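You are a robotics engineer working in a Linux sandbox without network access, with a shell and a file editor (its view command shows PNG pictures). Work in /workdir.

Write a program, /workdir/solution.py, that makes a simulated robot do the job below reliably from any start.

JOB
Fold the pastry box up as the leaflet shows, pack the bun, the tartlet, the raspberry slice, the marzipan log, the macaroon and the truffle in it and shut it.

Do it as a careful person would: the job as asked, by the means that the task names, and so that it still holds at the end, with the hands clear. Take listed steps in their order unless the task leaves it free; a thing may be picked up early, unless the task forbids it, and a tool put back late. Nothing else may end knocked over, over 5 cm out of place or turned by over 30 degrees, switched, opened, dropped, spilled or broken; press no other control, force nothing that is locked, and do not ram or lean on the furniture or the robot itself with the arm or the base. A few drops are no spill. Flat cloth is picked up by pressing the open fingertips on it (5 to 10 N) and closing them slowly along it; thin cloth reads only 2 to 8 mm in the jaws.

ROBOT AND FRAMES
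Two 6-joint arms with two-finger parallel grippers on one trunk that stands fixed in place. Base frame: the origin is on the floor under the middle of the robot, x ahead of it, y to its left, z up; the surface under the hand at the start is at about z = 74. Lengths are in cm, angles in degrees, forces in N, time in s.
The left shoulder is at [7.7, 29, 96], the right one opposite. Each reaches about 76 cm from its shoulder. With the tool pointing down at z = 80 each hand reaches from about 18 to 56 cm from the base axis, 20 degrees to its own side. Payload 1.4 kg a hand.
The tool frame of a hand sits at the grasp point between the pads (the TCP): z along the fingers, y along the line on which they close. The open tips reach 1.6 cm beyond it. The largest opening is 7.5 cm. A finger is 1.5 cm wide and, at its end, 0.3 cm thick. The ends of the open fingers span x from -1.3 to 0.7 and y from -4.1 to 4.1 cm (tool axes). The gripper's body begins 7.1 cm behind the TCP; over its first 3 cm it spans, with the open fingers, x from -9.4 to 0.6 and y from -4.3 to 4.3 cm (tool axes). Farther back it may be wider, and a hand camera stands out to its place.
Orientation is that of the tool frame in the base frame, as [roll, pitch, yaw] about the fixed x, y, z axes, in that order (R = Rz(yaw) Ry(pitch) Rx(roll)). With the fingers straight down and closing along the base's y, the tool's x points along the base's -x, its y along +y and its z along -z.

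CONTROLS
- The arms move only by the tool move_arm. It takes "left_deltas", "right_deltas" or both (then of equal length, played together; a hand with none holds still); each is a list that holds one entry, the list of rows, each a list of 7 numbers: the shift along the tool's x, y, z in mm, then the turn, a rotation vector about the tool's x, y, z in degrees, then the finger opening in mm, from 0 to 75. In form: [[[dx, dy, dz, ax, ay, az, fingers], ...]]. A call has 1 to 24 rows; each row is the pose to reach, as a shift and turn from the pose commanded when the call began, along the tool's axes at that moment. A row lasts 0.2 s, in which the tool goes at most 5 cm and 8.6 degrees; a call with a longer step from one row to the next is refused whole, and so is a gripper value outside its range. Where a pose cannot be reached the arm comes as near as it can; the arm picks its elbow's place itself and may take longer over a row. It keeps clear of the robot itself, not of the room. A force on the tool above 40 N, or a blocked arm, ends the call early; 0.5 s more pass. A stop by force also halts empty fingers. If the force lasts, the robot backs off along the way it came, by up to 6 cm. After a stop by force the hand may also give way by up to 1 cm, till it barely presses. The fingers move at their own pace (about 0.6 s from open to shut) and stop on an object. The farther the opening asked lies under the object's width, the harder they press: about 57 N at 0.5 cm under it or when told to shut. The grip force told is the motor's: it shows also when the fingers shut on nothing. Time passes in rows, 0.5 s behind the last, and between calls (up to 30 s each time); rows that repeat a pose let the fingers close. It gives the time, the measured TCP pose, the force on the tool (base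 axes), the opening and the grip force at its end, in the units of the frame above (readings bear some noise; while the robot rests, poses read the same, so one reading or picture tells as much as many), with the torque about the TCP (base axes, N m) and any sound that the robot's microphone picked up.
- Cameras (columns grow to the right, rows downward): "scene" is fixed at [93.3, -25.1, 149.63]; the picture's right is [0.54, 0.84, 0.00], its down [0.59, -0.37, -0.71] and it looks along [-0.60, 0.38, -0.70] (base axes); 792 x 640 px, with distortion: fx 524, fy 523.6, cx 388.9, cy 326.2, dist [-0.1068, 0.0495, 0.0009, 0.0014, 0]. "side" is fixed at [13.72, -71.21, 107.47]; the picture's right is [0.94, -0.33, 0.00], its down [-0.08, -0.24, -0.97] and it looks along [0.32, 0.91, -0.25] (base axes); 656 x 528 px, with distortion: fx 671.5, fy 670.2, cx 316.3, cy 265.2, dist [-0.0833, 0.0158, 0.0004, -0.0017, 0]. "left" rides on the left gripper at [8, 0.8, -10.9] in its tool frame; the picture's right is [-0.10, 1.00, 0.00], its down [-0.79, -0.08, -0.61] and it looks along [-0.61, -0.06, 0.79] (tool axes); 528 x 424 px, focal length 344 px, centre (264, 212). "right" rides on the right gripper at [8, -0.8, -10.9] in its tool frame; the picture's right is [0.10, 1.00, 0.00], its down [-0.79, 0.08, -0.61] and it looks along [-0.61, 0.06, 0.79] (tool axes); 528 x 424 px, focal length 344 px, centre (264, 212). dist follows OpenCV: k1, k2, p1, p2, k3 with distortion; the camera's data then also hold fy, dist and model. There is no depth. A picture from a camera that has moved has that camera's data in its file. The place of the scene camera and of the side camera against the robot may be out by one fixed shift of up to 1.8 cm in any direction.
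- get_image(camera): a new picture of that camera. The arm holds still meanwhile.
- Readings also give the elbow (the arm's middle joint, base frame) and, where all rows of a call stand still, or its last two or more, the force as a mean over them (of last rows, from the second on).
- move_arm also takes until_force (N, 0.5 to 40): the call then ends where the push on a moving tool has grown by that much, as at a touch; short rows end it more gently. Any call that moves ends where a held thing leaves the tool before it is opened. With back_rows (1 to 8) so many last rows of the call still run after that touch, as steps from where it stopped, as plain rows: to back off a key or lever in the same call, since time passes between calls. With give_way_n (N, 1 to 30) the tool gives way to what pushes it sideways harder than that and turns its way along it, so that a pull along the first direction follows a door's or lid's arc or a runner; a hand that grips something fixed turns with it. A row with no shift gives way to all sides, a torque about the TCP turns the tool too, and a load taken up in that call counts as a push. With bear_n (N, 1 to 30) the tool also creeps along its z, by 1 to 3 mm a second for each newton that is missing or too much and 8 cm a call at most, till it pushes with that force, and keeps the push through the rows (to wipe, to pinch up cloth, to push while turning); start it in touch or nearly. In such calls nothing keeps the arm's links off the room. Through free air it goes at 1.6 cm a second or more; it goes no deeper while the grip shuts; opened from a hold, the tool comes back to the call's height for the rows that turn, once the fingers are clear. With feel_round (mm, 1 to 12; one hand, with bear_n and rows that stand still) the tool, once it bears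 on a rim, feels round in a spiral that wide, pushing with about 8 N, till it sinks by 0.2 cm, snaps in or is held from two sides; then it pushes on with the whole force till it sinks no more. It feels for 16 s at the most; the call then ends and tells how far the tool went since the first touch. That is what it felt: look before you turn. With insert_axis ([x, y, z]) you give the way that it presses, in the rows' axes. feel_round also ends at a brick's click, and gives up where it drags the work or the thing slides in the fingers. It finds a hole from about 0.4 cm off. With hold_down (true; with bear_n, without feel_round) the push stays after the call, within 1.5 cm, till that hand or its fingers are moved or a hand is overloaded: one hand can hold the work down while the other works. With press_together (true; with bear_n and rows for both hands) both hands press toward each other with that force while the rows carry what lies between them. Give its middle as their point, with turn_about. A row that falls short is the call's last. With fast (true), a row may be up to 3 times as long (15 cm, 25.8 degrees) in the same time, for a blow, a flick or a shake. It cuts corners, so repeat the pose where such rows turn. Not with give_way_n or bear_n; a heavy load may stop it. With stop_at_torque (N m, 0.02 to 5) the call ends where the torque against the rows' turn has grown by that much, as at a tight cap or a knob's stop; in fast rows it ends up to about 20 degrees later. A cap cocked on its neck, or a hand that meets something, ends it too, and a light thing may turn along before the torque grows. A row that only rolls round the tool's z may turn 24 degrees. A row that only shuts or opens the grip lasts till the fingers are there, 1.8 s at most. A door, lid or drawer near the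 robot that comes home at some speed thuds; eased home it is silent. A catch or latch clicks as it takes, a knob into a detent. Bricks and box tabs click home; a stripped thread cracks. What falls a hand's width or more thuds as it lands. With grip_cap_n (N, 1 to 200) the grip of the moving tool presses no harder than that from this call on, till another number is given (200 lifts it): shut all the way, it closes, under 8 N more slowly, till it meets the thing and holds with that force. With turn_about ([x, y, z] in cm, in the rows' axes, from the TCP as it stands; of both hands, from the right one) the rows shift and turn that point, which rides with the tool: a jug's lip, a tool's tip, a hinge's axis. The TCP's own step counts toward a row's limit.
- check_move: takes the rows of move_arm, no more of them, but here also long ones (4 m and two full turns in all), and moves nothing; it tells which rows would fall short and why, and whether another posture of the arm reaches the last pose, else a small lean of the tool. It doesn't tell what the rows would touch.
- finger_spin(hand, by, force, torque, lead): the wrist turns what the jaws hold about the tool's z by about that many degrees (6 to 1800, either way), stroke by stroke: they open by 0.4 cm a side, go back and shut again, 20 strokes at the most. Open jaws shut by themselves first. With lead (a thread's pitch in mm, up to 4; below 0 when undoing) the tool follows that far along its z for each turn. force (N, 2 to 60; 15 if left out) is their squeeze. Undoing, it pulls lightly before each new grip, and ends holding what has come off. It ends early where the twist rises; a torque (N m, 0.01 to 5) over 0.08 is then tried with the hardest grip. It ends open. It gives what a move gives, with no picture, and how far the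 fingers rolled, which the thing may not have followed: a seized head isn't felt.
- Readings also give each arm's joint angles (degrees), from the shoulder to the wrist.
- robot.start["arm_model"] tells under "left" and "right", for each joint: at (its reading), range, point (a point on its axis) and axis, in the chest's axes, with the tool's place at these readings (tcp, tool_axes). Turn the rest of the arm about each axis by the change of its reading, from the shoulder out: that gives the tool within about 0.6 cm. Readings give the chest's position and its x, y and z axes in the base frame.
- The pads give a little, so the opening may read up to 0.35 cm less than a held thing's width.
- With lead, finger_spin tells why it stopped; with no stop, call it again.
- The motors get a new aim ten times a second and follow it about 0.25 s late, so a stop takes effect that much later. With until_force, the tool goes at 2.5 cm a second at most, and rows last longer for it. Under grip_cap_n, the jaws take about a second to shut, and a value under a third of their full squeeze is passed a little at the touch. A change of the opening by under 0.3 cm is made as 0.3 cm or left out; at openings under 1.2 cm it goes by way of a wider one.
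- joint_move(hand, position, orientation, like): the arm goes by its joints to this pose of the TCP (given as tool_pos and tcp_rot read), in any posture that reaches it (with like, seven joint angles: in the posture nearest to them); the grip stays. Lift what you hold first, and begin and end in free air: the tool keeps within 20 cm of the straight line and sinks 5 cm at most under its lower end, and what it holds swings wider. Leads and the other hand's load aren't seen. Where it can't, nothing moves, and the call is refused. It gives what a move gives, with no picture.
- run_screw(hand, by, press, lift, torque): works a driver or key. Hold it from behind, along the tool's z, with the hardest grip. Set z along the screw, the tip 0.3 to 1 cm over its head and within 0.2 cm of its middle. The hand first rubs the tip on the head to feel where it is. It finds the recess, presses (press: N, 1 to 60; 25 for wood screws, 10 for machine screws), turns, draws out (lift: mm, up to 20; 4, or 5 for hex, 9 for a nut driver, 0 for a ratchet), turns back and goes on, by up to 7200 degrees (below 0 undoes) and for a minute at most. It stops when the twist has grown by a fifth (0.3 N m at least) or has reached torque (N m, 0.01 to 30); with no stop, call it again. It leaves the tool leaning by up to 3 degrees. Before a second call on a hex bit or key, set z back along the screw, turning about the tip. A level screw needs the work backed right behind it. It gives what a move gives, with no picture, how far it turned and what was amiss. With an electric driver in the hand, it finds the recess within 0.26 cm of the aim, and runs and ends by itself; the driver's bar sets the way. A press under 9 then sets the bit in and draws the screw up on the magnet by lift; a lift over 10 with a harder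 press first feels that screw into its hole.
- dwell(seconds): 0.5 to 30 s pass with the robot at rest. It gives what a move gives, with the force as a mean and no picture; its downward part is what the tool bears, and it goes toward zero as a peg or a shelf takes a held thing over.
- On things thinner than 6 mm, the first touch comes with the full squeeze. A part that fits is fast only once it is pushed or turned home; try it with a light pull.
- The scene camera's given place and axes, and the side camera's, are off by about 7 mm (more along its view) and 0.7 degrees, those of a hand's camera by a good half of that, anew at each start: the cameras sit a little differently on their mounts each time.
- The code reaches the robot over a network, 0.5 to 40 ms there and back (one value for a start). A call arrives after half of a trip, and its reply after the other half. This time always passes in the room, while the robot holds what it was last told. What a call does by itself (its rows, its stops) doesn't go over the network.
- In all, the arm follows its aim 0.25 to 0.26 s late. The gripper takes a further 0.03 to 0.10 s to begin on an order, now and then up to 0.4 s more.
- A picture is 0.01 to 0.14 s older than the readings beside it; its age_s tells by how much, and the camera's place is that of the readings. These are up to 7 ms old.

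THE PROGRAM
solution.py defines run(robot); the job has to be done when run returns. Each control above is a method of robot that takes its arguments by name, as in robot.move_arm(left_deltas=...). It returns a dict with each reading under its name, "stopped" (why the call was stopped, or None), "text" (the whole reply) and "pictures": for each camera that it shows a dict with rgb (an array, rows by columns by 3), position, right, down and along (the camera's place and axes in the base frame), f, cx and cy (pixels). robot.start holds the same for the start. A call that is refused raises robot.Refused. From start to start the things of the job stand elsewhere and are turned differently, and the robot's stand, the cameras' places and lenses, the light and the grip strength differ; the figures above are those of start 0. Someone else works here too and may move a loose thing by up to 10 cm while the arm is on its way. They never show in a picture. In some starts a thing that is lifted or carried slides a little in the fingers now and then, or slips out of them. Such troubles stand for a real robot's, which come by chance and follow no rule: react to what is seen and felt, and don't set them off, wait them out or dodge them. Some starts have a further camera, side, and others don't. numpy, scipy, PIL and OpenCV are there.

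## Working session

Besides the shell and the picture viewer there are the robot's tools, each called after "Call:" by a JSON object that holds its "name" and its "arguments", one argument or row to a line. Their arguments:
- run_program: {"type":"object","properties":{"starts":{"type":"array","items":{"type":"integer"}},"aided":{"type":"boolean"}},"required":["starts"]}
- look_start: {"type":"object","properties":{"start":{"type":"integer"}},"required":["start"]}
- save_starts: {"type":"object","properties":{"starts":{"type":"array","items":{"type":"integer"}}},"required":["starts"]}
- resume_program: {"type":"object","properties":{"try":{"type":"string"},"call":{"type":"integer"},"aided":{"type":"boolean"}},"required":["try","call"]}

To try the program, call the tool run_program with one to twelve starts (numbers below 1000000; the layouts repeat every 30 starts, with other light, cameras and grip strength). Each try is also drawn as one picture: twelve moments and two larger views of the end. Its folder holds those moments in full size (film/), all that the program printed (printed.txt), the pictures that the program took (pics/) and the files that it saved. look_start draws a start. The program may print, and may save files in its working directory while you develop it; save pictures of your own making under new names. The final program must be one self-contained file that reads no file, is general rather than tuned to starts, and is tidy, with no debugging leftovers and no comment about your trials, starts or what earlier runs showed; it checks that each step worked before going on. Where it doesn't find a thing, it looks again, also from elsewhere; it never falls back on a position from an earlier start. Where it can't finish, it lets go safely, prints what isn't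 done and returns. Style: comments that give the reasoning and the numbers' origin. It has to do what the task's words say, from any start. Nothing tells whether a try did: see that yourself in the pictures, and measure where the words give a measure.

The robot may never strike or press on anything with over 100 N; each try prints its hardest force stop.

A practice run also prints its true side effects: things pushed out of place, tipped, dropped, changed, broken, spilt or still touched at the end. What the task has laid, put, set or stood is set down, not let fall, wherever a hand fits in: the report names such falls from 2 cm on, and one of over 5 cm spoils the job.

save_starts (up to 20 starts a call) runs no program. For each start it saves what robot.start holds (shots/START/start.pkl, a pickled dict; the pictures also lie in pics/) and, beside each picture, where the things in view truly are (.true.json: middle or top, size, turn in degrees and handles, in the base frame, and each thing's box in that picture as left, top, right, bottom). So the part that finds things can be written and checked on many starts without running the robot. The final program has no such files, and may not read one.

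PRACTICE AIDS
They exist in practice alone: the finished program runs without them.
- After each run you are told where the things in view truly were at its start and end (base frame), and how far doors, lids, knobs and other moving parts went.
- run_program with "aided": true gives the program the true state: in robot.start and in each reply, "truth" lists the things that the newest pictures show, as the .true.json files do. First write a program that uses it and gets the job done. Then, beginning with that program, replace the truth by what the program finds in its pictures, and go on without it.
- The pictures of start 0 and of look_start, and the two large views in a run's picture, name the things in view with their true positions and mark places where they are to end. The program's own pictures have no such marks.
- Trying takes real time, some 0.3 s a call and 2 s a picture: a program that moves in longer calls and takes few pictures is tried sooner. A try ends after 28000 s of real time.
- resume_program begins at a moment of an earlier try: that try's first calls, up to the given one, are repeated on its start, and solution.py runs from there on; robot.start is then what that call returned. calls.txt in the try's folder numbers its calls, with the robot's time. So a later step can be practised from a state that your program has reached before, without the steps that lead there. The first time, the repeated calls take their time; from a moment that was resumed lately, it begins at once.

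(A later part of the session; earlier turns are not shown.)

```bash
cd /workdir; cat src/70_job.py src/80_run.py
```

```text
# ----------------------------------------------------------------------------------------- the job

def sweep(name, top=102):
    return [{name: angle} for angle in range(0, top, 3)]


SIDES = "left side", "right side"
LOCKED = {"front wall": 90, "wall top": 82, "inner wall": 98, **dict.fromkeys((*SIDES, "left front ear", "right front ear"), 90)}
FRONTS = [LOCKED] + [{"front wall": front, "wall top": top, "inner wall": inner} for front in range(0, 90, 5)
                     for top, inner in ((45, 0), (53, 0), (61, 0), (68, 2), (68, 10), (68, 20), (68, 30), (68, 40), (68, 50))]
# The wings must stand square to pass inside the side walls; the lid's flap gets a finger's help.
LID_FOLDS = {"left lid wing": 86, "right lid wing": 86, "lid flap": 74}
SHUT = {"back wall": 88, "lid": 91}
LIDS = [SHUT] + [{"back wall": back, "lid": lid} for back in range(0, 88, 4) for lid in range(0, min(back + 9, 80), 4)]


class Job(Body):
    def __init__(self, robot):
        super().__init__(robot)
        self.box = self.mount = self.ground = None
        self.pastries = {}           # where each was last seen or put
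        self.doubted = []            # the spots from which the box didn't look as expected
        self.checked = False         # whether a look has just shown that the box has stayed

    # ------------------------------------------------------------------------------------ moving

    def hook(self):
        return self.box.angles["wall top"] + self.box.angles["inner wall"]

    def lid(self):
        return self.box.angles["back wall"] + self.box.angles["lid"]

    def height(self):
        """How high the hands travel."""
        return max(11, self.box.marks()[:, 2].max() + 5) if self.box else 11

    def fits(self, arm, step, spare=3):
        return arm.margin(*self.box.step(step)[:2]) > spare

    def act(self, arm, steps, pace=0.7, **options):
        self.move(arm, [self.box.step(step) for step in steps], pace, **options)

    def park(self, arm, aside=40):
        """Up and off to the arm's own side, out of the other's way."""
        out = turn(UP, aside if arm is self.left else -aside) @ X
        goal = Step(arm.foot + 24 * out, pointing_down(np.cross(UP, out)), 0)
        if np.linalg.norm(arm.pose()[0] - goal.tip) > 3:
            self.travel(arm, goal, self.height(), grip_cap_n=FREE_GRIP)

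    def approach(self, arm, step, check=True):
        """To a pose near the box, with a last picture on the way: it tells whether the box is still
        there, and takes out what the calibration leaves in this posture.  If a closer look brings the
        hand back to the same spot, that picture's doubt is overruled."""
        hover = self.box.step(hovering(step))
        self.travel(arm, hover, self.height(), grip_cap_n=FREE_GRIP)
        if check:
            fit = fit_box([self.view(arm)], self.box, blurs=(5, 3.5, 2.5, 2, 1.5), roam=0.25)
            if fit.support > 0.55 and np.linalg.norm((fit.box.place - self.box.place)[:2]) < 0.8:
                self.box = fit.box
            elif fit.count > 50 and all(np.linalg.norm(hover.tip - tip) > 1.5 for tip in self.doubted[-3:]):
                self.doubted.append(hover.tip)
                raise Trouble("the box seems to have been moved")
        self.act(arm, [step], 0.6)
        self.settle(arm, self.box.step(step))

    def retreat(self):
        """Lets go of whatever the hands hold, and draws them back the way they point.  Once they have
        room they open wide, lest a folded wall spring apart between them and come along."""
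        for arm in (self.right, self.left):
            for _ in range(3):
                tip, R = arm.pose()
                if tip[2] > TABLE + self.height() - 2:
                    break
                loose, wide = (min(arm.opening + 2, 7.5), 7.5) if arm.opening > 0.08 else (0, 0)
                back = lambda far, up, opening: Step(tip - far * R[:, 2] + up * UP, R, opening)
                with suppress(Trouble):
                    self.move(arm, [back(0, 0.3, loose)] * 4 + [back(2, 0.3, loose)] + [back(2, 0.3, wide)] * 3
                              + [back(5, 0, wide), back(5, 3, wide)], 0.4, grip_cap_n=FREE_GRIP)
                    break

    def until(self, done, attempt, guesses, what, tries=6):
        """Makes attempts, with a look after each, until the pictures show that it is done."""
        for _ in range(tries):
            if done():
                return
            try:
                attempt()
            except Trouble:
                self.retreat()
            self.look(*guesses)
        if not done():
            raise GiveUp(what)

    # ----------------------------------------------------------------------------------- looking

    def view(self, arm=None):
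        """A new picture from that hand's camera, or else from the scene camera."""
        camera = arm.side if arm else "scene"
        reply = self.robot.get_image(camera=camera)
        self.heard += reply["text"]
        return View(reply["pictures"][camera], arm, [a for a in (self.left, self.right) if a is not arm], self.mount)

    def survey(self, target, wanted, shunned=()):
        """Two pictures of the target from the left hand that show the wanted points, as far apart as may be
        along both axes of the box, so that no edge moves along both lines of sight."""
        arm, marks, poses = self.left, self.box.point(self.box.marks()[::4]), []
        for azimuth, lean, distance in grid(np.arange(0, 360, 15), (-10, 0, 14), (33, 40)):
            step = sighting(arm, target, azimuth, lean, distance)
            hand, eye = hand_points(arm, step), step.tip + step.R @ arm.camera_place
            if (arm.margin(step.tip, step.R) > 4 and np.linalg.norm(hand[:, None] - marks, axis=2).min() > 5
                    and self.ground.room_for(np.zeros((1, 3)), hand - TABLE * UP)[0] > 4
                    and all(np.linalg.norm(step.tip - view.tip) > 6 for view in shunned)):
                shown = in_picture((wanted - eye) @ step.R @ arm.camera_axes).mean()
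                poses.append((step, unit(target - eye) @ self.box.R * (33 / distance) ** 0.5, shown))
        if not poses:
            return []
        steps, ways, shown = zip(*poses)
        worth = np.prod(abs(np.array(ways)[:, None] - ways)[..., :2], -1) * (np.outer(shown, shown) + 0.01) ** 2
        views = []
        for step in sorted((steps[k] for k in np.unravel_index(worth.argmax(), worth.shape)),
                           key=lambda step: abs(arm.joints_for(step.tip, step.R)[0] - arm.joints).max()):
            with suppress(Trouble):
                self.travel(arm, step, self.height(), grip_cap_n=FREE_GRIP)
            views.append(self.view(arm))
        return views

    def look(self, *guesses):
        """Finds the box's place, and for each list of guesses the angles of the creases that it names."""
        creases = [name for group in guesses for name in group[-1]]
        spot = np.mean([crease_of(name)[0] for name in creases or ["base"]], 0) * 0.6 + 2 * UP
        wanted = np.isin(MARK_PANEL, [NAMES.index(name) for name in carried_by(creases or ["base"])]) & (MARK_KIND == CUT)
        with suppress(Trouble):
            self.park(self.right)
        views, box = [], self.box
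        for attempt in range(4):
            views = views[-2:] + self.survey(box.point(spot), box.point(box.marks()[wanted]), views)
            fit = make_out(views, box, guesses)
            self.last = fit
            if fit.support > 0.55 and fit.doubt[:2].max() < 0.3:
                self.box = fit.box
                return
            if fit.support > 0.5:
                box = Box(fit.box.place, box.angles)
            if attempt % 2 == 0 and fit.support <= 0.5:   # it may have been moved far: ask the scene camera
                with suppress(Trouble):
                    self.park(self.left)
                box = self.box = find_box([self.view()], box, 15, 60, 1.2, creases, play=(0.01, 0.01)).box
                views = []
        raise GiveUp("the box can't be made out")

    def calibrate(self, arm, doubt):
        views = []
        for step in calibration_steps(arm, self.box):
            with suppress(Trouble):
                self.travel(arm, step, self.height())
            views.append(self.view(arm))
        box = calibrate_from(arm, views, self.box, doubt)
        self.box = box or self.box
        return box is not None

    def get_bearings(self):
        """Finds the blank, calibrates the left arm and the scene camera on it, and maps the table."""
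        views = [View(self.robot.start["pictures"]["scene"], None, (self.left, self.right))]
        for aside in (40, 15, 30, 0):
            self.park(self.right, aside)
            views.append(self.view())
            first = find_box(views[-1:], Box((40, 17, 0)), 30, 180, 1.5, play=(0.01, 0.01))
            self.box = first.box.copy()
            calibrated = first.support > 0.45 and self.calibrate(self.left, [1.5] * 3)
            self.park(self.left)
            self.park(self.right, -15)
            views.append(self.view())
            again = fit_box(views[-1:], first.box, play=(0.01, 0.01))
            if calibrated and again.support > 0.45 and np.linalg.norm((again.box.place - first.box.place)[:2]) < 1:
                break
        else:
            raise GiveUp("the blank can't be made out")
        # The scene camera's true pose is the one from which the blank shows where the hand has found it.
        view, R = views[-1], self.box.R @ again.box.R.T
        view.eye, view.axes = self.box.origin + R @ (view.eye - again.box.origin), R @ view.axes
        fit = fit_box([view], self.box, play=(0.8, 2), roam=0.01)
        self.mount = fit.eye, fit.axes
        for view in views:
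            view.eye, view.axes = self.mount
        self.ground = Ground(views, self.box)
        self.park(self.right)

    # ----------------------------------------------------------------------------------- sliding

    def make_room(self, *needs):
        """Slides the box to where it suits the needs, unless it does already.  Gives the way for each.
        A slide ends up to 0.7 cm off its aim, so in a tight place the next one would do no better."""
        for enough in (0.55, 0.2, 0.05, -np.inf):
            worth, ways = comfort(self.ground, self.box, self.box.place[None], needs)
            walls = self.handles((0, -4, 4))
            if worth[0] > enough or not walls:
                break
            grips = [hinge.gripping(angle, 0, 2.5) for hinge, angle in walls]
            best, grip, path = plan_slide(self.ground, self.box, self.left, grips, needs)
            if best < worth[0] + 0.25 or worth[0] > 0.2 and np.linalg.norm((path[-1] - path[0]) * [1, 1, 0.3]) < 2:
                break
            try:
                self.slide(*walls[grip], path)
            except Trouble:
                self.retreat()
            self.look()
        return [way[0] for way in ways]

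    def handles(self, offsets):
        """Grips on the side walls that stand.  They fold a wall a little further in, since one that is
        held open keeps that."""
        return [(hinge._replace(point=tuple(hinge.point + along * Y)), min(self.box.angles[name] + 6, 90)) for name in SIDES
                for hinge in hinges(name) for along in offsets if self.box.angles[name] > 45]

    def take_side(self, hinge, angle):
        self.approach(self.left, hinge.gripping(angle, 3.4, 6.5))
        self.act(self.left, [hinge.gripping(angle, 3.4, 2.5)] + [hinge.gripping(angle, 0, 2.5)] * 4, 0.5)
        if self.left.opening < 0.08:
            raise Trouble("the fingers missed the side wall")

    def slide(self, hinge, angle, path):
        """Takes the box by a side wall and slides it along the path."""
        arm, at = self.left, lambda opening, depth=2.5: hinge.gripping(angle, opening, depth)
        self.park(self.right)
        self.take_side(hinge, angle)
        self.move(arm, [Box(place).step(at(0)) for place in path])
        self.box.place = path[-1]
        self.settle(arm, self.box.step(at(0)))
        self.act(arm, [at(3)] * 3 + [at(3, 8)])

    # ------------------------------------------------------------------------------- the folds

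    def flap_need(self, name, stage, top=134):
        """The poses for a flap that is still flat (stage 0), raised a little (1) or standing (2)."""
        length, top = FLAPS[name][2], 118 if "wing" in name or name == "wall top" else top
        poses = [lambda h: pinch_poses(h, length), lambda h: overfold_poses(h, length, top), lambda h: flatten_poses(h, length)]
        return Need(self.left, {hinge: sum((p(hinge) for p in poses[stage:3 if "wing" in name else 2]), []) for hinge in hinges(name)})

    def fold_flap(self, name, least):
        """Folds a flap till it rests at `least` or more, or nearly so if the hardest fold is repeated in vain.
        Pinches alone leave it under 48 degrees.  Only a wing that stands can be straddled to flatten it."""
        length, angle, guesses, hardest = FLAPS[name][2], lambda: self.box.angles[name], sweep(name, 49), 0

        def attempt():
            nonlocal hardest
            stage = 0 if angle() < 17 else 2 if angle() > 62 and "wing" in name else 1
            hardest += angle() > 62
            if stage:
                guesses[:] = sweep(name)
            hinge, = self.make_room(self.flap_need(name, stage, min(least / 0.62 + 12, 134)))
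            if stage == 0:
                pinch_up(self, hinge, length, angle())
            elif stage == 1:
                overfold(self, hinge, length, angle(), 141)
            else:
                flatten(self, hinge, length, angle())

        self.until(lambda: angle() >= least - 2 * max(hardest - 1, 0), attempt, [guesses], f"the {name} isn't folded", 15)

    def fold_sides(self):
        """The side that is easier where the blank lies comes first: it is the handle to slide it by."""
        ease = lambda name: comfort(self.ground, self.box, self.box.place[None], [self.flap_need(name, 0, 95)])[0][0]
        first, second = sorted(SIDES, key=ease, reverse=True)
        self.fold_flap(first, 50)
        for name in (second, first):
            self.fold_flap(name, 78)

    def calibrate_right(self):
        self.make_room(hold_need(self.right, -16.5, -45), *(ear_need(self.left, name) for name in EARS))
        for _ in range(3):
            self.park(self.left)
            if self.calibrate(self.right, [0.01] * 3):
                return
            self.look()
        raise GiveUp("the right hand can't make out the box")

    def fold_ears(self):
        unfolded = lambda: [name for name in EARS if self.box.angles[name] < (85 if "back" in name else 68)]

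        def attempt():
            names = unfolded()
            hold, *flips = self.make_room(hold_need(self.right, -16.5, -45), *(ear_need(self.left, name) for name in names))
            self.park(self.left)
            hold_down(self, self.right, hold)
            for name, flip in zip(names, flips):
                fold_ear(self, name, flip)
            let_go(self, self.right, hold)

        self.until(lambda: not unfolded(), attempt, [sweep(name, 112) for name in EARS], "the ears aren't folded in", 5)

    def crease_hook(self):
        def attempt():
            if self.hook() < 34:
                grip, hold, way = self.make_room(*scoop_needs(self))
                self.park(self.left)
                scoop_hook(self, grip, hold, way)
                self.park(self.right)
                let_go(self, self.left, hold)
            else:
                hinge, = self.make_room(self.flap_need("wall top", 1))
                overfold(self, hinge, 5.37, self.hook(), 118, least=2.2)

        self.until(lambda: self.hook() > 54, attempt, [sweep("wall top")], "the inner wall isn't creased", 8)

    def fold_front(self):
        """A wall whose tabs have missed their slots looks locked for a minute or two, so it takes the click, too."""
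        angles, guesses = lambda: self.box.angles, [guess for guess in FRONTS if guess["inner wall"] <= 10]

        def attempt():
            front = angles()["front wall"]
            if front >= 40:
                guesses[:] = FRONTS
            hold, way = self.make_room(hold_need(self.left, 2, 28), front_need(self.right))
            self.park(self.right)
            hold_down(self, self.left, hold)
            (lift_front if front < 17 else raise_front if front < 40 else lock_front)(self, way)
            self.park(self.right)
            let_go(self, self.left, hold)

        self.heard = ""
        self.until(lambda: angles()["front wall"] > 80 and self.hook() > 165 and "click" in self.heard, attempt, [guesses],
                   "the front wall isn't locked", 12)
        self.box.angles.update(LOCKED)

    def fold_back(self):
        def attempt():
            flip, skew, hold, *_ = self.make_room(*lid_needs(self), *pack_needs(self))
            self.park(self.left)
            hold_down(self, self.right, hold)
            if self.lid() < 13:
                lift_lid(self, flip)
            else:
                raise_back(self, skew)
            let_go(self, self.right, hold)

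        self.until(lambda: self.lid() > 40, attempt, [LIDS], "the back wall isn't folded")

    # ---------------------------------------------------------------------------------- packing

    def look_down(self, spot):
        """A picture of the spot between the right hand's open fingers, from as nearly above as the arm can come."""
        arm, marks, poses = self.right, self.box.point(self.box.marks()), []
        for azimuth, lean in grid(np.arange(0, 360, 15), range(-25, 36, 10)):
            step = sighting(arm, np.r_[spot[:2], BOARD_TOP], azimuth, lean, 33)._replace(opening=7.5)
            if arm.margin(step.tip, step.R) > 4 and clearance(arm, step, marks) > 4:
                poses.append((abs(lean + 15) + abs(arm.joints_for(step.tip, step.R)[0][5]) / 20, step))
        if poses:
            with suppress(Trouble):
                self.travel(arm, min(poses, key=lambda pose: pose[0])[1], self.height(), grip_cap_n=FREE_GRIP)
        return self.view(arm)

    def left_out(self):
        """The pastries that the scene camera sees outside the box, in the right arm's reach."""
        for arm in (self.left, self.right):
            self.park(arm)
        found = find_pastries(self.view(), self.right.foot[:2] + (39, 22), 36, self.box)
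        return {name: place for name, place in found.items() if place[0] > self.ground.edge and not self.box.holds(place[:3])}

    def spots_for(self, name, everywhere):
        """Where the pastry was last seen, where the scene camera sees it, and then the box and all the table in reach."""
        if name in self.pastries:
            yield self.pastries[name]
        yield from (place for other, place in self.left_out().items() if other == name)
        if everywhere:
            yield self.box.place
            yield from (self.right.foot + reach * turn(UP, way)[:, 0] for reach in (42, 56, 25) for way in range(-15, 66, 20))

    def locate(self, name, everywhere):
        """A pastry is measured near the middle of a picture.  Those still to be packed are noted on the way."""
        later = list(PASTRIES)[list(PASTRIES).index(name) + 1:]
        for spot in self.spots_for(name, everywhere):
            for _ in range(2):
                found = find_pastries(self.look_down(spot), spot, 20, self.box)
                self.pastries.update({other: found[other] for other in found if other in later and not self.box.holds(found[other][:3])})
                if name not in found:
                    break
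                if np.linalg.norm(found[name][:2] - spot[:2]) < 5:
                    self.pastries[name] = found[name]
                    return found[name]
                spot = found[name]

    def slot(self, name):
        return np.r_[self.box.point(slot_of(name)[:3]), self.box.place[2] + 90]

    def box_has_stayed(self):
        """The scene camera tells this best; the hand's stands in where an arm is in its way."""
        for arm in (None, self.right):
            fit = fit_box([self.view(arm)], self.box, play=(0.01, 0.01))
            if fit.support > 0.6 and fit.count > 50:
                return np.linalg.norm((fit.box.place - self.box.place) * [1, 1, 0.1]) < 1
        return False

    def transfer(self, name, take, put):
        """If the box has been moved meanwhile, the pastry goes back to where it was."""
        place, slot, put = pick_up(self, name, take), self.slot(name), (put[0] + self.box.place[2], put[1])
        trusted, self.checked = self.checked, False
        try:
            carry(self, grip_step(slot, *put, 0))
            if trusted or self.box_has_stayed():
                return set_down(self, name, slot, put)
        except Trouble:
            if self.right.opening < EMPTY:
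                self.pastries[name] = np.r_[self.right.pose()[0][:2], place[2:]]
                raise
        carry(self, grip_step(place, *take, 0))
        set_down(self, name, place, take)
        before = self.box.place
        self.look()
        self.checked = np.linalg.norm((self.box.place - before)[:2]) < 0.7
        raise Trouble("the way into the box wasn't clear")

    def pack(self, name):
        """The walls' shade can hide a pastry.  So one that the fingers have left on the box's floor counts
        as packed unless it is seen elsewhere."""
        placed, self.pastries = False, self.pastries or self.left_out()
        for _ in range(7):
            if not placed:
                self.make_room(*lid_needs(self), *pack_needs(self))
                self.park(self.left)
            place = self.locate(name, everywhere=not placed)
            if place is None:
                if placed:
                    return
                raise GiveUp(f"the {name} can't be found")
            inside = self.box.holds(place[:3])
            if inside and (placed or np.linalg.norm((place - self.slot(name))[:2]) < 1.5):
                return
            worth, take, put = choose_grip(self, name, place)
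            if inside and worth < 0.2:
                return
            if take is None:
                raise GiveUp(f"the {name} is out of reach")
            try:
                placed = False
                self.transfer(name, take, put)
                placed = True
            except Trouble:
                self.retreat()
        raise GiveUp(f"the {name} won't go into the box")

    def pack_strays(self):
        """A last look round, in case one has come out again or the box was moved under it."""
        for name, place in self.left_out().items():
            found = find_pastries(self.look_down(place), place, 5, self.box, 1.5 * SURE)
            if name in found and not self.box.holds(found[name][:3]):
                self.pastries[name] = found[name]
                self.pack(name)

    def shut(self):
        def attempt():
            _, skew, _, way = self.make_room(*lid_needs(self))
            self.park(self.left)
            shut_lid(self, skew, way)

        self.until(lambda: self.lid() > 172, attempt, [LIDS], "the box isn't shut", 5)


def run(robot):
    job = Job(robot)
    steps = [("find the blank", job.get_bearings), ("fold the sides", job.fold_sides),
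             ("calibrate the right arm", job.calibrate_right), ("fold the ears", job.fold_ears),
             ("crease the inner wall", job.crease_hook), ("lock the front wall", job.fold_front),
             *((f"fold the {name}", partial(job.fold_flap, name, least)) for name, least in LID_FOLDS.items()),
             ("fold the back wall", job.fold_back),
             *((f"pack the {name}", partial(job.pack, name)) for name in PASTRIES),
             ("check that all are packed", job.pack_strays), ("shut the box", job.shut)]
    # Each step goes by what it sees, so after a mishap it can simply begin again.
    mishaps = 0
    while steps:
        try:
            steps[0][1]()
            steps.pop(0)
        except (Trouble, GiveUp) as reason:
            job.retreat()
            mishaps += 1
            if isinstance(reason, GiveUp) or mishaps > 6:
                print(f"Stopped: {reason}.  Not done: {', '.join(what for what, _ in steps)}.")
                break
    else:
        print("The box is folded, packed and shut.")
    for arm in (job.right, job.left):
        with suppress(Trouble):
            job.park(arm)
```

```bash
cd /workdir; cat src/65_pack.py; cat dev/build.py
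```

```text
# ----------------------------------------------------------------------------------------- packing

GENTLE_GRIP = 3.5                # half of what dents a pastry, and ten times its weight
EMPTY = 1                        # fingers that read less than this hold no pastry
HOVER = 4.7                      # from here the camera sees a pastry whole, ahead of the fingers
OVER_BOARD, OVER_WALL = 4.3, 6.3  # how high a pastry's foot is carried: 1.3 cm over the others, and over the rim


def grip_step(place, heading, lean, opening, up=0):
    """The fingertips just over a pastry's foot; friction keeps them 0.3 cm higher.  The hand leans outward,
    which adds to its reach and lifts the fingers' slanted edge clear of the walls."""
    R = turn(UP, heading) @ turn(Y, -lean) @ DOWN
    return Step(place[:3] + (0.75 + up) * UP + R @ [0.15, 0, 0.45], R, opening)


def clearance(arm, step, points):
    """How far the points stay from the wedge of the fingers and from the camera."""
    local = (points - step.tip) @ step.R
    x, y, z = local.T
    wedge = np.max([z, x - 0.7, (1.28 * z - 0.6 - x) / 1.62, -9.4 - x, (abs(y) + 0.36 * z - step.opening / 2 - 0.3) / 1.06, abs(y) - 5], 0)
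    return min(wedge.min(), np.linalg.norm(local - arm.camera_place, axis=1).min() - 3)


def slot_of(name):
    return np.array([*PASTRIES[name].slot, HALF_CARD, 90])


def put_need(arm, box, name):
    """The headings and leans in which a hand has room to let go of a pastry in its slot.  The wedge
    is drawn a little large, and a light touch only nudges the box."""
    earlier = list(PASTRIES)[:list(PASTRIES).index(name)]
    points = np.concatenate([box.marks()] + [points_of(other, slot_of(other)) for other in earlier])
    ways = {(90 + off, lean): grip_step(slot_of(name), 90 + off, lean, PASTRIES[name].width + 0.5)
            for off in ((0, -10, 10) if name in LONG else (0, -12, 12, -24, 24)) for lean in (28, 34, 22, 38, 16, 10)}
    room = {way: clearance(arm, step, points) for way, step in ways.items()}
    return Need(arm, {way: [step, hovering(step)] for way, step in ways.items() if room[way] > min(max(room.values()), 0.1) - 0.5})


def pack_needs(job):
    """The back row is the hardest to reach."""
    return [put_need(job.right, job.box, name) for name, pastry in PASTRIES.items() if pastry.slot[1] > 0]


def choose_grip(job, name, place):
    """How well a pastry can be had (below 0 it can't), and the headings and leans to take it and to put
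    it in.  It swivels in the soft grip as it lands, so the two leans may differ; and closing fingers
    turn a long one straight, so they may be set a little askew."""
    arm, box = job.right, job.box
    points = np.concatenate([box.point(box.marks())] + [points_of(*item) for item in job.pastries.items() if item[0] != name])
    ease = lambda *steps: min(min(arm.margin(step.tip, step.R) for step in steps) / 4, 1)
    puts = {way: ease(*map(box.step, steps)) - abs(way[0] - 90) / 200 - abs(way[1] - 26) / 300
            for way, steps in put_need(arm, box, name).ways.items()}
    options = []
    for heading, askew in grid((place[3], place[3] + 180), range(-24, 25, 8)) if name in LONG else grid(range(0, 360, 10), [0]):
        for lean in range(-26, 43, 4):
            step, hover = (grip_step(place, heading + askew, lean, PASTRIES[name].width + 2.2, up) for up in (0, HOVER))
            worth = ease(step, hover)
            if worth > -1:
                worth = min(worth, clearance(arm, step, points) + 0.4) - abs(askew) / 80 - abs(arm.joints_for(step.tip, step.R)[0][5]) / 2000
                put = max(puts, key=lambda way: puts[way] - abs(way[1] - lean) / 90)
                options.append((worth + puts[put] - abs(put[1] - lean) / 90, worth, (heading + askew, lean), put))
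    return max(options)[1:] if options else (-1, None, None)


def pick_up(job, name, way):
    """A last picture from just over the pastry takes out what the calibration leaves.  Gives its place."""
    arm, width, place = job.right, PASTRIES[name].width, job.pastries[name]
    hover = grip_step(place, *way, 7.5, HOVER)
    job.travel(arm, hover, job.height(), grip_cap_n=FREE_GRIP)
    job.settle(arm, hover)
    view = job.view(arm)
    found = find_pastries(view, place, 2.5, job.box, 0.7 * SURE).get(name)
    if found is None or abs(sin(found[3] - place[3])) > 0.5:
        raise Trouble(f"the {name} has been moved")
    # The view is slanted, so along it an error in the hand's height shows as a shift: half of that is believed.
    shift, ahead = at_level(view, found, place[2])[:3] - place[:3], turn(UP, way[0])[:, 0]
    shift -= np.clip(shift @ ahead / 2, -0.6, 0.6) * ahead
    place = np.r_[place[:3] + shift, found[3]]
    at = lambda opening, up=0: grip_step(place, *way, opening, up)
    wide = min(width + 2.2 + (5.4 * abs(sin(way[0] - place[3])) if name in LONG else 0), 7.5)
    job.move(arm, [at(wide, HOVER), at(wide, 2.5)], 0.4)
    job.settle(arm, at(wide, 2.5))
    job.move(arm, [at(wide)], 0.2)
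    job.move(arm, [at(0)], grip_cap_n=GENTLE_GRIP)
    if not width - 1.7 < arm.opening < width + 0.9:       # the pads and the pastry give by up to 1.1 cm
        job.move(arm, [at(wide)] * 4 + [at(wide, HOVER)], 0.3)
        raise Trouble(f"the fingers missed the {name}")
    return place


def carry(job, goal):
    """To over the goal, no higher than need be."""
    arm, steps = job.right, []
    (tip, R), end = arm.pose(), arm.joints_for(goal.tip, goal.R)[0]
    count = int(max(abs(end - arm.joints).max() / 4, np.linalg.norm(goal.tip - tip) / 2)) + 1
    for share in np.linspace(0, 1, count + 1):
        p, R = arm.pose(arm.joints + share * (end - arm.joints))
        near = np.linalg.norm((p - job.box.origin)[:2]) < 19
        steps.append(Step(np.r_[p[:2], TABLE + 0.4 + (OVER_WALL if near else OVER_BOARD)], R, 0))
    over = goal._replace(tip=np.r_[goal.tip[:2], steps[-1].tip[2]])
    job.move(arm, steps + [over] * 2, 0.6, carrying=True)
    job.settle(arm, over)
    if arm.opening < EMPTY:
        raise Trouble("the pastry has slipped out")


def set_down(job, name, place, way):
    """Shutting the fingers again over it tells whether it has stayed down."""
    arm, at = job.right, lambda opening, up: grip_step(place, *way, opening, up)
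    for spare in (0.5, 1.2, 2):
        wide = max(PASTRIES[name].width, arm.opening) + spare
        job.move(arm, [at(0, 1.7), at(0, -0.1)], 0.25, carrying=True)
        job.move(arm, [at(wide, -0.1)] * 4)
        job.move(arm, [at(wide, 2.5), at(wide, OVER_WALL)], 0.25)
        job.move(arm, [at(0, OVER_WALL)])
        if arm.opening < EMPTY:
            break
    job.pastries[name] = place


import sys,glob,pickle,base64
src=''.join(open(f).read() for f in sorted(glob.glob('/workdir/src/*.py')))
res=None
if len(sys.argv)>2:
    d=glob.glob(f'/workdir/runs/{sys.argv[2]}*')[0]; M=pickle.load(open(d+'/marks.pkl','rb'))
    if sys.argv[3].isdigit():
        n=int(sys.argv[3]); D=pickle.loads(max([m for m in M.values() if m[0]<=n],key=lambda m:m[0])[1]); log=pickle.load(open(d+'/log.pkl','rb'))
        st=[e for e in log if e[0]==n+1][0][4]; D['T']=[e for e in log if e[0]==n][0][5]; D['box']=(st['place'],st['angles']); D['arms']=st.get('arms') or [dict(calibration=c,sure=False) for c in st['cal']]; b=pickle.dumps(D)
    else: n,b=M[sys.argv[3]]
    res=(n,base64.b64encode(b).decode()); print('resume',d.split('/')[-1],n)
code=src+open('/workdir/dev/wrap.py').read()+open('/workdir/dev/xlib.py').read()+f'\nRESUME={res!r}\n'+open(f'/workdir/dev/{sys.argv[1]}.py').read()
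compile(code,'s','exec'); open('/workdir/solution.py','w').write(code)
```

```bash
cd /workdir; cat src/00_head.py src/10_arm.py
```

```text
"""Fold the pastry box, pack six pastries in it and shut it.

Units are cm, degrees, N and N m.  A hand's pose is that of the point midway between the ends of its
fingertips, in the base frame, as corrected by the calibration that the program makes at its start.
"""
import re
from collections import namedtuple
from contextlib import suppress
from functools import partial

import cv2
import numpy as np
from scipy.ndimage import distance_transform_edt
from scipy.sparse import coo_matrix
from scipy.sparse.csgraph import dijkstra
from scipy.spatial.transform import Rotation

TABLE = 74.0                      # the task's figure; the calibration takes up what it is out by
X, Y, UP = np.eye(3)
DOWN = np.diag([-1.0, 1.0, -1.0])  # the tool's axes with the fingers straight down


class Trouble(Exception):
    """A step went wrong in a way that another attempt may mend."""


class GiveUp(Exception):
    """The job can't be finished."""


def unit(v):
    v = np.asarray(v, float)
    return v / np.linalg.norm(v)


def turn(axis, degrees):
    return cv2.Rodrigues(np.radians(degrees) * np.asarray(axis, float))[0]


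def turn_vector(R):
    return Rotation.from_matrix(R).as_rotvec(degrees=True)


def yaw_turns(degrees):
    """Turns about the vertical, for an array of angles."""
    c, s = np.cos(np.radians(degrees)), np.sin(np.radians(degrees))
    o = np.zeros_like(c)
    return np.stack([c, -s, o, s, c, o, o, o, o + 1], -1).reshape(np.shape(c) + (3, 3))


def sin(degrees):
    return np.sin(np.radians(degrees))


def cos(degrees):
    return np.cos(np.radians(degrees))


def wrap(degrees):
    return (degrees + 180) % 360 - 180


def grid(*axes):
    """All combinations of the given values, one to a row."""
    return np.stack(np.meshgrid(*axes, indexing="ij"), -1).reshape(-1, len(axes))


def pointing_down(closing):
    """The tool's axes with the fingers straight down, closing along the given level direction."""
    y = unit(closing)
    return np.column_stack([np.cross(y, -UP), y, -UP])


# ---------------------------------------------------------------------------------------- the arms

# Link sizes are those of the robot's arm model.  The arm is a turret, three parallel pitch joints
# and a two-joint wrist; the fingertips lie 4.4 cm off the last joint's axis.
UPPER_ARM, FOREARM, WRIST_DROP = 26.4, np.array([24.5, 0, 6.0]), 7.4
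WRIST_TO_TIP = np.array([4.4, 0, 18.23])
TCP_TO_TIP = np.array([0, 0, 1.6])
STRETCH = 51.3                                         # shoulder to pitch joint, just short of straight
RANGE = np.array([[-140, -88, -88, -178, -88, -118], [140, 118, 85, -4, 88, 118.0]])
PLATFORM = 15, 93                                      # its front edge (x) and its top (z)
STIFFNESS = np.array([80, 80, 80, 10, 10, 10.0])       # N m/rad: joint lag against the force read

# The left hand's camera in the tool frame (from the tips); the right one is its mirror image.
CAMERA_PLACE = np.array([8.01, 0.79, -12.54])
CAMERA_AXES = np.array([[-.0975, .9952, 0], [-.7869, -.077, -.6122], [-.6093, -.0598, .7907]]).T

# What the calibration seeks, and how large each part is apt to be: six joint offsets, a shift of
# the arm's foot, and a shift and a turn of the camera on its mount.
CALIBRATION_SPREAD = np.array([.5, .7, .7, 3, 2, 4, 1.5, 1.5, .8, .4, .4, .4, .4, .4, .4])

# A pose to reach with an opening in cm, and the force (acting at a point) and moment that the hand
# is to exert there.
Step = namedtuple("Step", "tip R opening force at moment", defaults=(None, None, None))


def chain(foot, q):
    """Tip pose, joint axes and points on them, for the joint angles q."""
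    R = turn(UP, q[0])
    p = foot + R @ (2 * X)
    axes, points = [UP], [foot]
    for angle, link in zip(q[1:4], (UPPER_ARM * UP, FOREARM, -WRIST_DROP * UP)):
        axes.append(R[:, 1])
        points.append(p)
        R = R @ turn(Y, angle)
        p = p + R @ link
    axes.append(R[:, 0])
    R = R @ turn(X, q[4])
    axes.append(R[:, 2])
    R = R @ turn(UP, q[5]) @ DOWN
    return p + R @ WRIST_TO_TIP, R, np.array(axes), np.array(points + [p, p])


def solve_chain(foot, tip, R):
    """Joint angles for tip poses (arrays of them, too) and the stretch that they ask of the arm."""
    w = tip - R @ WRIST_TO_TIP - foot
    turret = np.degrees(np.arctan2(w[..., 1], w[..., 0]))
    M = yaw_turns(-turret) @ R @ DOWN
    pitch = np.degrees(np.arctan2(M[..., 0, 2], M[..., 2, 2]))
    sway = np.degrees(np.arcsin(np.clip(-M[..., 1, 2], -1, 1)))
    spin = np.degrees(np.arctan2(M[..., 1, 0], M[..., 1, 1]))
    out = np.hypot(w[..., 0], w[..., 1]) - 2 + WRIST_DROP * sin(pitch)
    up = w[..., 2] + WRIST_DROP * cos(pitch)
    stretch, fore = np.hypot(out, up), np.linalg.norm(FOREARM)
    bend = np.arccos(np.clip((stretch ** 2 - UPPER_ARM ** 2 - fore ** 2) / (2 * UPPER_ARM * fore), -1, 1))
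    shoulder = np.degrees(np.arctan2(out, up) - np.arctan2(fore * np.sin(bend), UPPER_ARM + fore * np.cos(bend)))
    elbow = np.degrees(bend - np.arctan2(FOREARM[0], FOREARM[2]))
    return np.stack([turret, shoulder, elbow, pitch - shoulder - elbow, sway, spin], -1), stretch


class Arm:
    """One arm: its readings, its calibration and the pose that it was last told."""

    def __init__(self, side, start):
        self.side = side
        sign = 1 if side == "left" else -1
        self.foot = np.array([6, 30 * sign, 95.99])
        self.camera_place = CAMERA_PLACE * [1, sign, 1]
        self.camera_axes = CAMERA_AXES * np.outer([1, sign, 1], [sign, 1, 1])
        self.calibration = np.zeros(15)
        self.read(start)
        self.aim, self.sure = self.read_pose, True        # the last command, and whether it is known exactly
        self.aim_opening = min(self.opening, 7.5)

    def read(self, reply):
        get = lambda name: reply[f"{self.side}_{name}"]
        R = Rotation.from_euler("xyz", get("tcp_rot"), degrees=True).as_matrix()
        self.read_pose = np.array(get("tool_pos")), R
        self.joints = solve_chain(self.foot, self.read_pose[0] + R @ TCP_TO_TIP, R)[0]
        self.opening, self.grip, self.force = get("opening"), get("grasp_force"), np.array(get("force"))
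        self.posture = get("joint angles")

    def pose(self, joints=None, calibration=None):
        c = self.calibration if calibration is None else calibration
        return chain(self.foot + c[6:9], (self.joints if joints is None else joints) + c[:6])[:2]

    def camera(self, joints=None, calibration=None):
        c = self.calibration if calibration is None else calibration
        tip, R = self.pose(joints, c)
        return tip + R @ (self.camera_place + c[9:12]), R @ turn(c[12:], 1) @ self.camera_axes

    def parts(self):
        """Corners of convex bodies that cover the arm: two fingers (wedges), the hand, the links."""
        tip, R, _, joints = chain(self.foot + self.calibration[6:9], self.joints + self.calibration[:6])
        finger = np.array([(.7, 0, 0), (-.6, 0, 0), (.7, .3, 0), (-.6, .3, 0), (.7, 0, -8.6), (.7, 2.8, -8.6),
                           (.7, 2.8, -6.9), (-9.4, 0, -6.9), (-9.4, 2.8, -6.9)]) + self.opening / 2 * Y
        hand = [finger, finger * [1, -1, 1], grid((-9.4, 1), (-5, 5), (-18, -8.6)), grid((0, 10), (-3, 3), (-16, -10))]
        link = grid(*[(-3.5, 3.5)] * 3)
        return [tip + part @ R.T for part in hand] + [np.r_[a + link, b + link] for a, b in zip(joints[1:4], joints[2:5])]

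    def joints_for(self, tip, R):
        q, stretch = solve_chain(self.foot + self.calibration[6:9], tip, R)
        return q - self.calibration[:6], stretch

    def margin(self, tip, R):
        """How far poses lie within the arm's range, in degrees (1 cm of stretch or of room counts as 4)."""
        q, stretch = self.joints_for(tip, R)
        low, high = self.limits()
        return np.minimum(4 * np.minimum(STRETCH - stretch, self.room(tip, R, q)), np.minimum(q - low, high - q).min(-1))

    def room(self, tip, R, q):
        """The room that the controller has left between the hand and the platform under the shoulders.
        The balls are those that match the answers of check_move."""
        wrist, pitch = tip - R @ WRIST_TO_TIP, q[..., 1:4].sum(-1)
        joint = wrist + WRIST_DROP * np.stack([sin(pitch) * cos(q[..., 0]), sin(pitch) * sin(q[..., 0]), cos(pitch)], -1)
        balls = [(wrist, 7), (joint, 7), (tip + R @ self.camera_place, 5)] + [(tip + R @ [-4.4, y, -10], 6) for y in (4, -4)]
        return np.min([np.minimum(np.hypot(np.maximum(p[..., 0] - PLATFORM[0], 0), np.maximum(p[..., 2] - PLATFORM[1], 0)),
                                  np.linalg.norm((p - self.foot)[..., :2], axis=-1) - 5) - radius for p, radius in balls], 0)

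    def limits(self):
        """The stops hold for the true angles, and the controller minds them in the read ones."""
        return RANGE[0] - np.minimum(self.calibration[:6], 0), RANGE[1] - np.maximum(self.calibration[:6], 0)

    def strain(self, step):
        """How far a step's force puts the command from the hand.  At about 1 the arm counts as blocked."""
        (p, R), (p0, R0) = self.command(step), self.command(step._replace(force=None))
        return max(np.linalg.norm(p - p0) / 15, np.linalg.norm(turn_vector(R @ R0.T)) / 28)

    def nearest_joints(self, tip, R, shifts=(0,)):
        """Joint angles within range for a pose, if need be leaning otherwise or shifted outward.  High up, a hand
        that leans inward has to come more upright, and so has one that leans outward near the platform."""
        if self.margin(tip, R) < 1:
            out, changes = unit((tip - self.foot) * [1, 1, 0]), grid(shifts, range(-30, 46, 2))
            tips, turns = tip + changes[:, :1] * out, Rotation.from_rotvec(changes[:, 1:] * np.cross(out, UP), degrees=True).as_matrix() @ R
            best = (np.minimum(self.margin(tips, turns), 2) - abs(changes) @ [0.15, 0.05]).argmax()
            tip, R = tips[best], turns[best]
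        low, high = self.limits()
        return np.clip(self.joints_for(tip, R)[0], low + 1, high - 1)

    def command(self, step):
        """The TCP pose to ask for.  The joints are springs, so a force is had by aiming each joint
        beyond its place by the torque that the force needs there."""
        q = self.joints_for(step.tip, step.R)[0] if step.force is not None and step.force.any() else self.nearest_joints(step.tip, step.R)
        if step.force is not None:
            _, _, axes, points = chain(self.foot + self.calibration[6:9], q + self.calibration[:6])
            at = step.tip if step.at is None else step.at
            torque = np.cross(axes, at - points) @ step.force / 100
            if step.moment is not None:
                torque = torque + axes @ step.moment
            q = q + np.degrees(torque / STIFFNESS)
        return self.tcp_pose(q)

    def tcp_pose(self, q):
        tip, R = chain(self.foot, np.clip(q, RANGE[0] + 0.5, RANGE[1] - 0.5))[:2]
        return tip - R @ TCP_TO_TIP, R

    def rows(self, commands, pace):
        """Commands (place, axes, opening) cut into rows; a pace of 1 is just under the limit of 5 cm and
        8.6 degrees a row.  Bringing the rows within the joints' range may make them longer again."""
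        def cut(commands, pace):
            p0, R0 = self.aim
            for p, R, opening in commands:
                change = turn_vector(R0.T @ R)
                count = int(max(np.linalg.norm(p - p0) / 4.7, np.linalg.norm(change) / 8.2) / pace) + 1
                yield from ((p0 + (p - p0) * share, R0 @ turn(change, share), opening) for share in np.arange(1, count + 1) / count)
                p0, R0 = p, R

        in_range = lambda p, R: self.tcp_pose(solve_chain(self.foot, p + R @ TCP_TO_TIP, R)[0])
        return list(cut([(*in_range(p, R), opening) for p, R, opening in cut(commands, pace)], 1.03))

    def deltas(self, rows):
        p0, R0 = self.aim
        return [[*map(float, 10 * R0.T @ (p - p0)), *map(float, turn_vector(R0.T @ R)), float(np.clip(10 * opening, 0, 75))]
                for p, R, opening in rows]


class Body:
    """Both arms, and the calls that move them."""

    def __init__(self, robot):
        self.robot = robot
        self.left, self.right = Arm("left", robot.start), Arm("right", robot.start)
        self.heard = ""

    def take(self, reply):
        self.left.read(reply)
        self.right.read(reply)
        self.heard += reply["text"]
        return reply

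    def stopped(self, moving, before):
        """A stop sets both arms' commands to where the hands were at that moment."""
        for arm in (self.left, self.right):
            arm.aim, arm.sure = arm.read_pose if arm is moving else before[arm], False

    def move(self, arm, steps, pace=0.7, carrying=False, along=(), **options):
        """Runs one arm through the steps, and the other one through a few `along` with it.  A stop or a
        pose out of reach is Trouble.  The robot also stops when card merely slides between the fingers;
        that counts only while `carrying`."""
        other = self.right if arm is self.left else self.left
        plans = {a: a.rows([(*a.command(step), step.opening) for step in todo], pace) for a, todo in ((arm, steps), (other, along)) if todo}
        kept = plans[other][-1][:2] if along else other.aim
        for _ in range(8):
            while plans[arm]:
                count, before = min(len(plans[arm]), 24), {a: a.read_pose for a in (arm, other)}
                parts = {a: (rows + rows[-1:] * count)[:count] for a, rows in plans.items()}
                try:
                    reply = self.take(self.robot.move_arm(**{a.side + "_deltas": [a.deltas(rows)] for a, rows in parts.items()}, **options))
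                except self.robot.Refused as refusal:
                    raise Trouble(refusal)
                for a, rows in parts.items():
                    a.aim, a.aim_opening = rows[-1][:2], rows[-1][2]
                if reply["stopped"]:
                    break
                if "out of reach" in reply["text"]:
                    arm.aim, arm.sure = arm.read_pose, False
                    raise Trouble(f"the {arm.side} hand fell short of a pose")
                plans = {arm: plans[arm][24:]}
            else:
                return
            self.stopped(arm, before)
            slipped = re.search(r"in row (\d+).*left the tool", reply["stopped"])
            if carrying or not slipped:
                break
            again = other.rows([(*kept, other.aim_opening)], 1)
            rest = plans[arm][int(slipped[1]) - 1:]
            plans = {arm: arm.rows(rest + rest[-1:] * (len(again) - len(rest)), 1), other: again}
        raise Trouble(reply["stopped"])

    def anchor(self, arm):
        """Moves are counted from the last command, which a stop leaves known to half a centimetre only.
        A joint move names its pose outright, and so makes it exact again.  Only in free air."""
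        place, R = arm.aim
        try:
            reply = self.take(self.robot.joint_move(hand=arm.side, position=place.tolist(), like=arm.posture,
                                                    orientation=Rotation.from_matrix(R).as_euler("xyz", degrees=True).tolist()))
            arm.sure = not reply["stopped"]
        except self.robot.Refused:
            arm.aim = arm.read_pose

    def settle(self, arm, step):
        """Friction leaves the wrist joints up to 2 degrees short.  Aiming as far beyond brings them
        home, and the same friction then keeps them there."""
        goal = arm.joints_for(step.tip, step.R)[0]
        if np.linalg.norm(arm.pose()[0] - step.tip) > 0.25 or abs(goal - arm.joints).max() > 1:
            beyond = Step(*arm.pose(goal + np.clip(goal - arm.joints, -3, 3)), step.opening)
            self.move(arm, [beyond] * 3 + [step])

    def wait(self, seconds):
        before = {arm: arm.read_pose for arm in (self.left, self.right)}
        reply = self.take(self.robot.dwell(seconds=seconds))
        if reply["stopped"]:
            self.stopped(None, before)
            raise Trouble(reply["stopped"])

    def travel(self, arm, goal, height, **options):
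        """To a pose by way of a safe height over the table.  The wrist joints go straight to their
        new angles, so that the last one unwinds the way that it can."""
        over = lambda tip, R: arm.nearest_joints(np.r_[tip[:2], max(tip[2], TABLE + height)], R, range(0, 12, 2))
        q0, q1 = over(*arm.pose()), over(goal.tip, goal.R)
        count = int(max(np.abs(q1 - q0).max() / 5.5, np.linalg.norm(goal.tip - arm.pose()[0]) / 3.5)) + 1
        steps = [Step(*arm.pose(q0), arm.aim_opening)]
        if not arm.sure:
            self.move(arm, steps)
            self.anchor(arm)
        steps += [Step(*arm.pose(over(*arm.pose(q))), goal.opening) for q in np.linspace(q0, q1, count + 1)[1:]]
        self.move(arm, steps + [goal], pace=1, **options)
```

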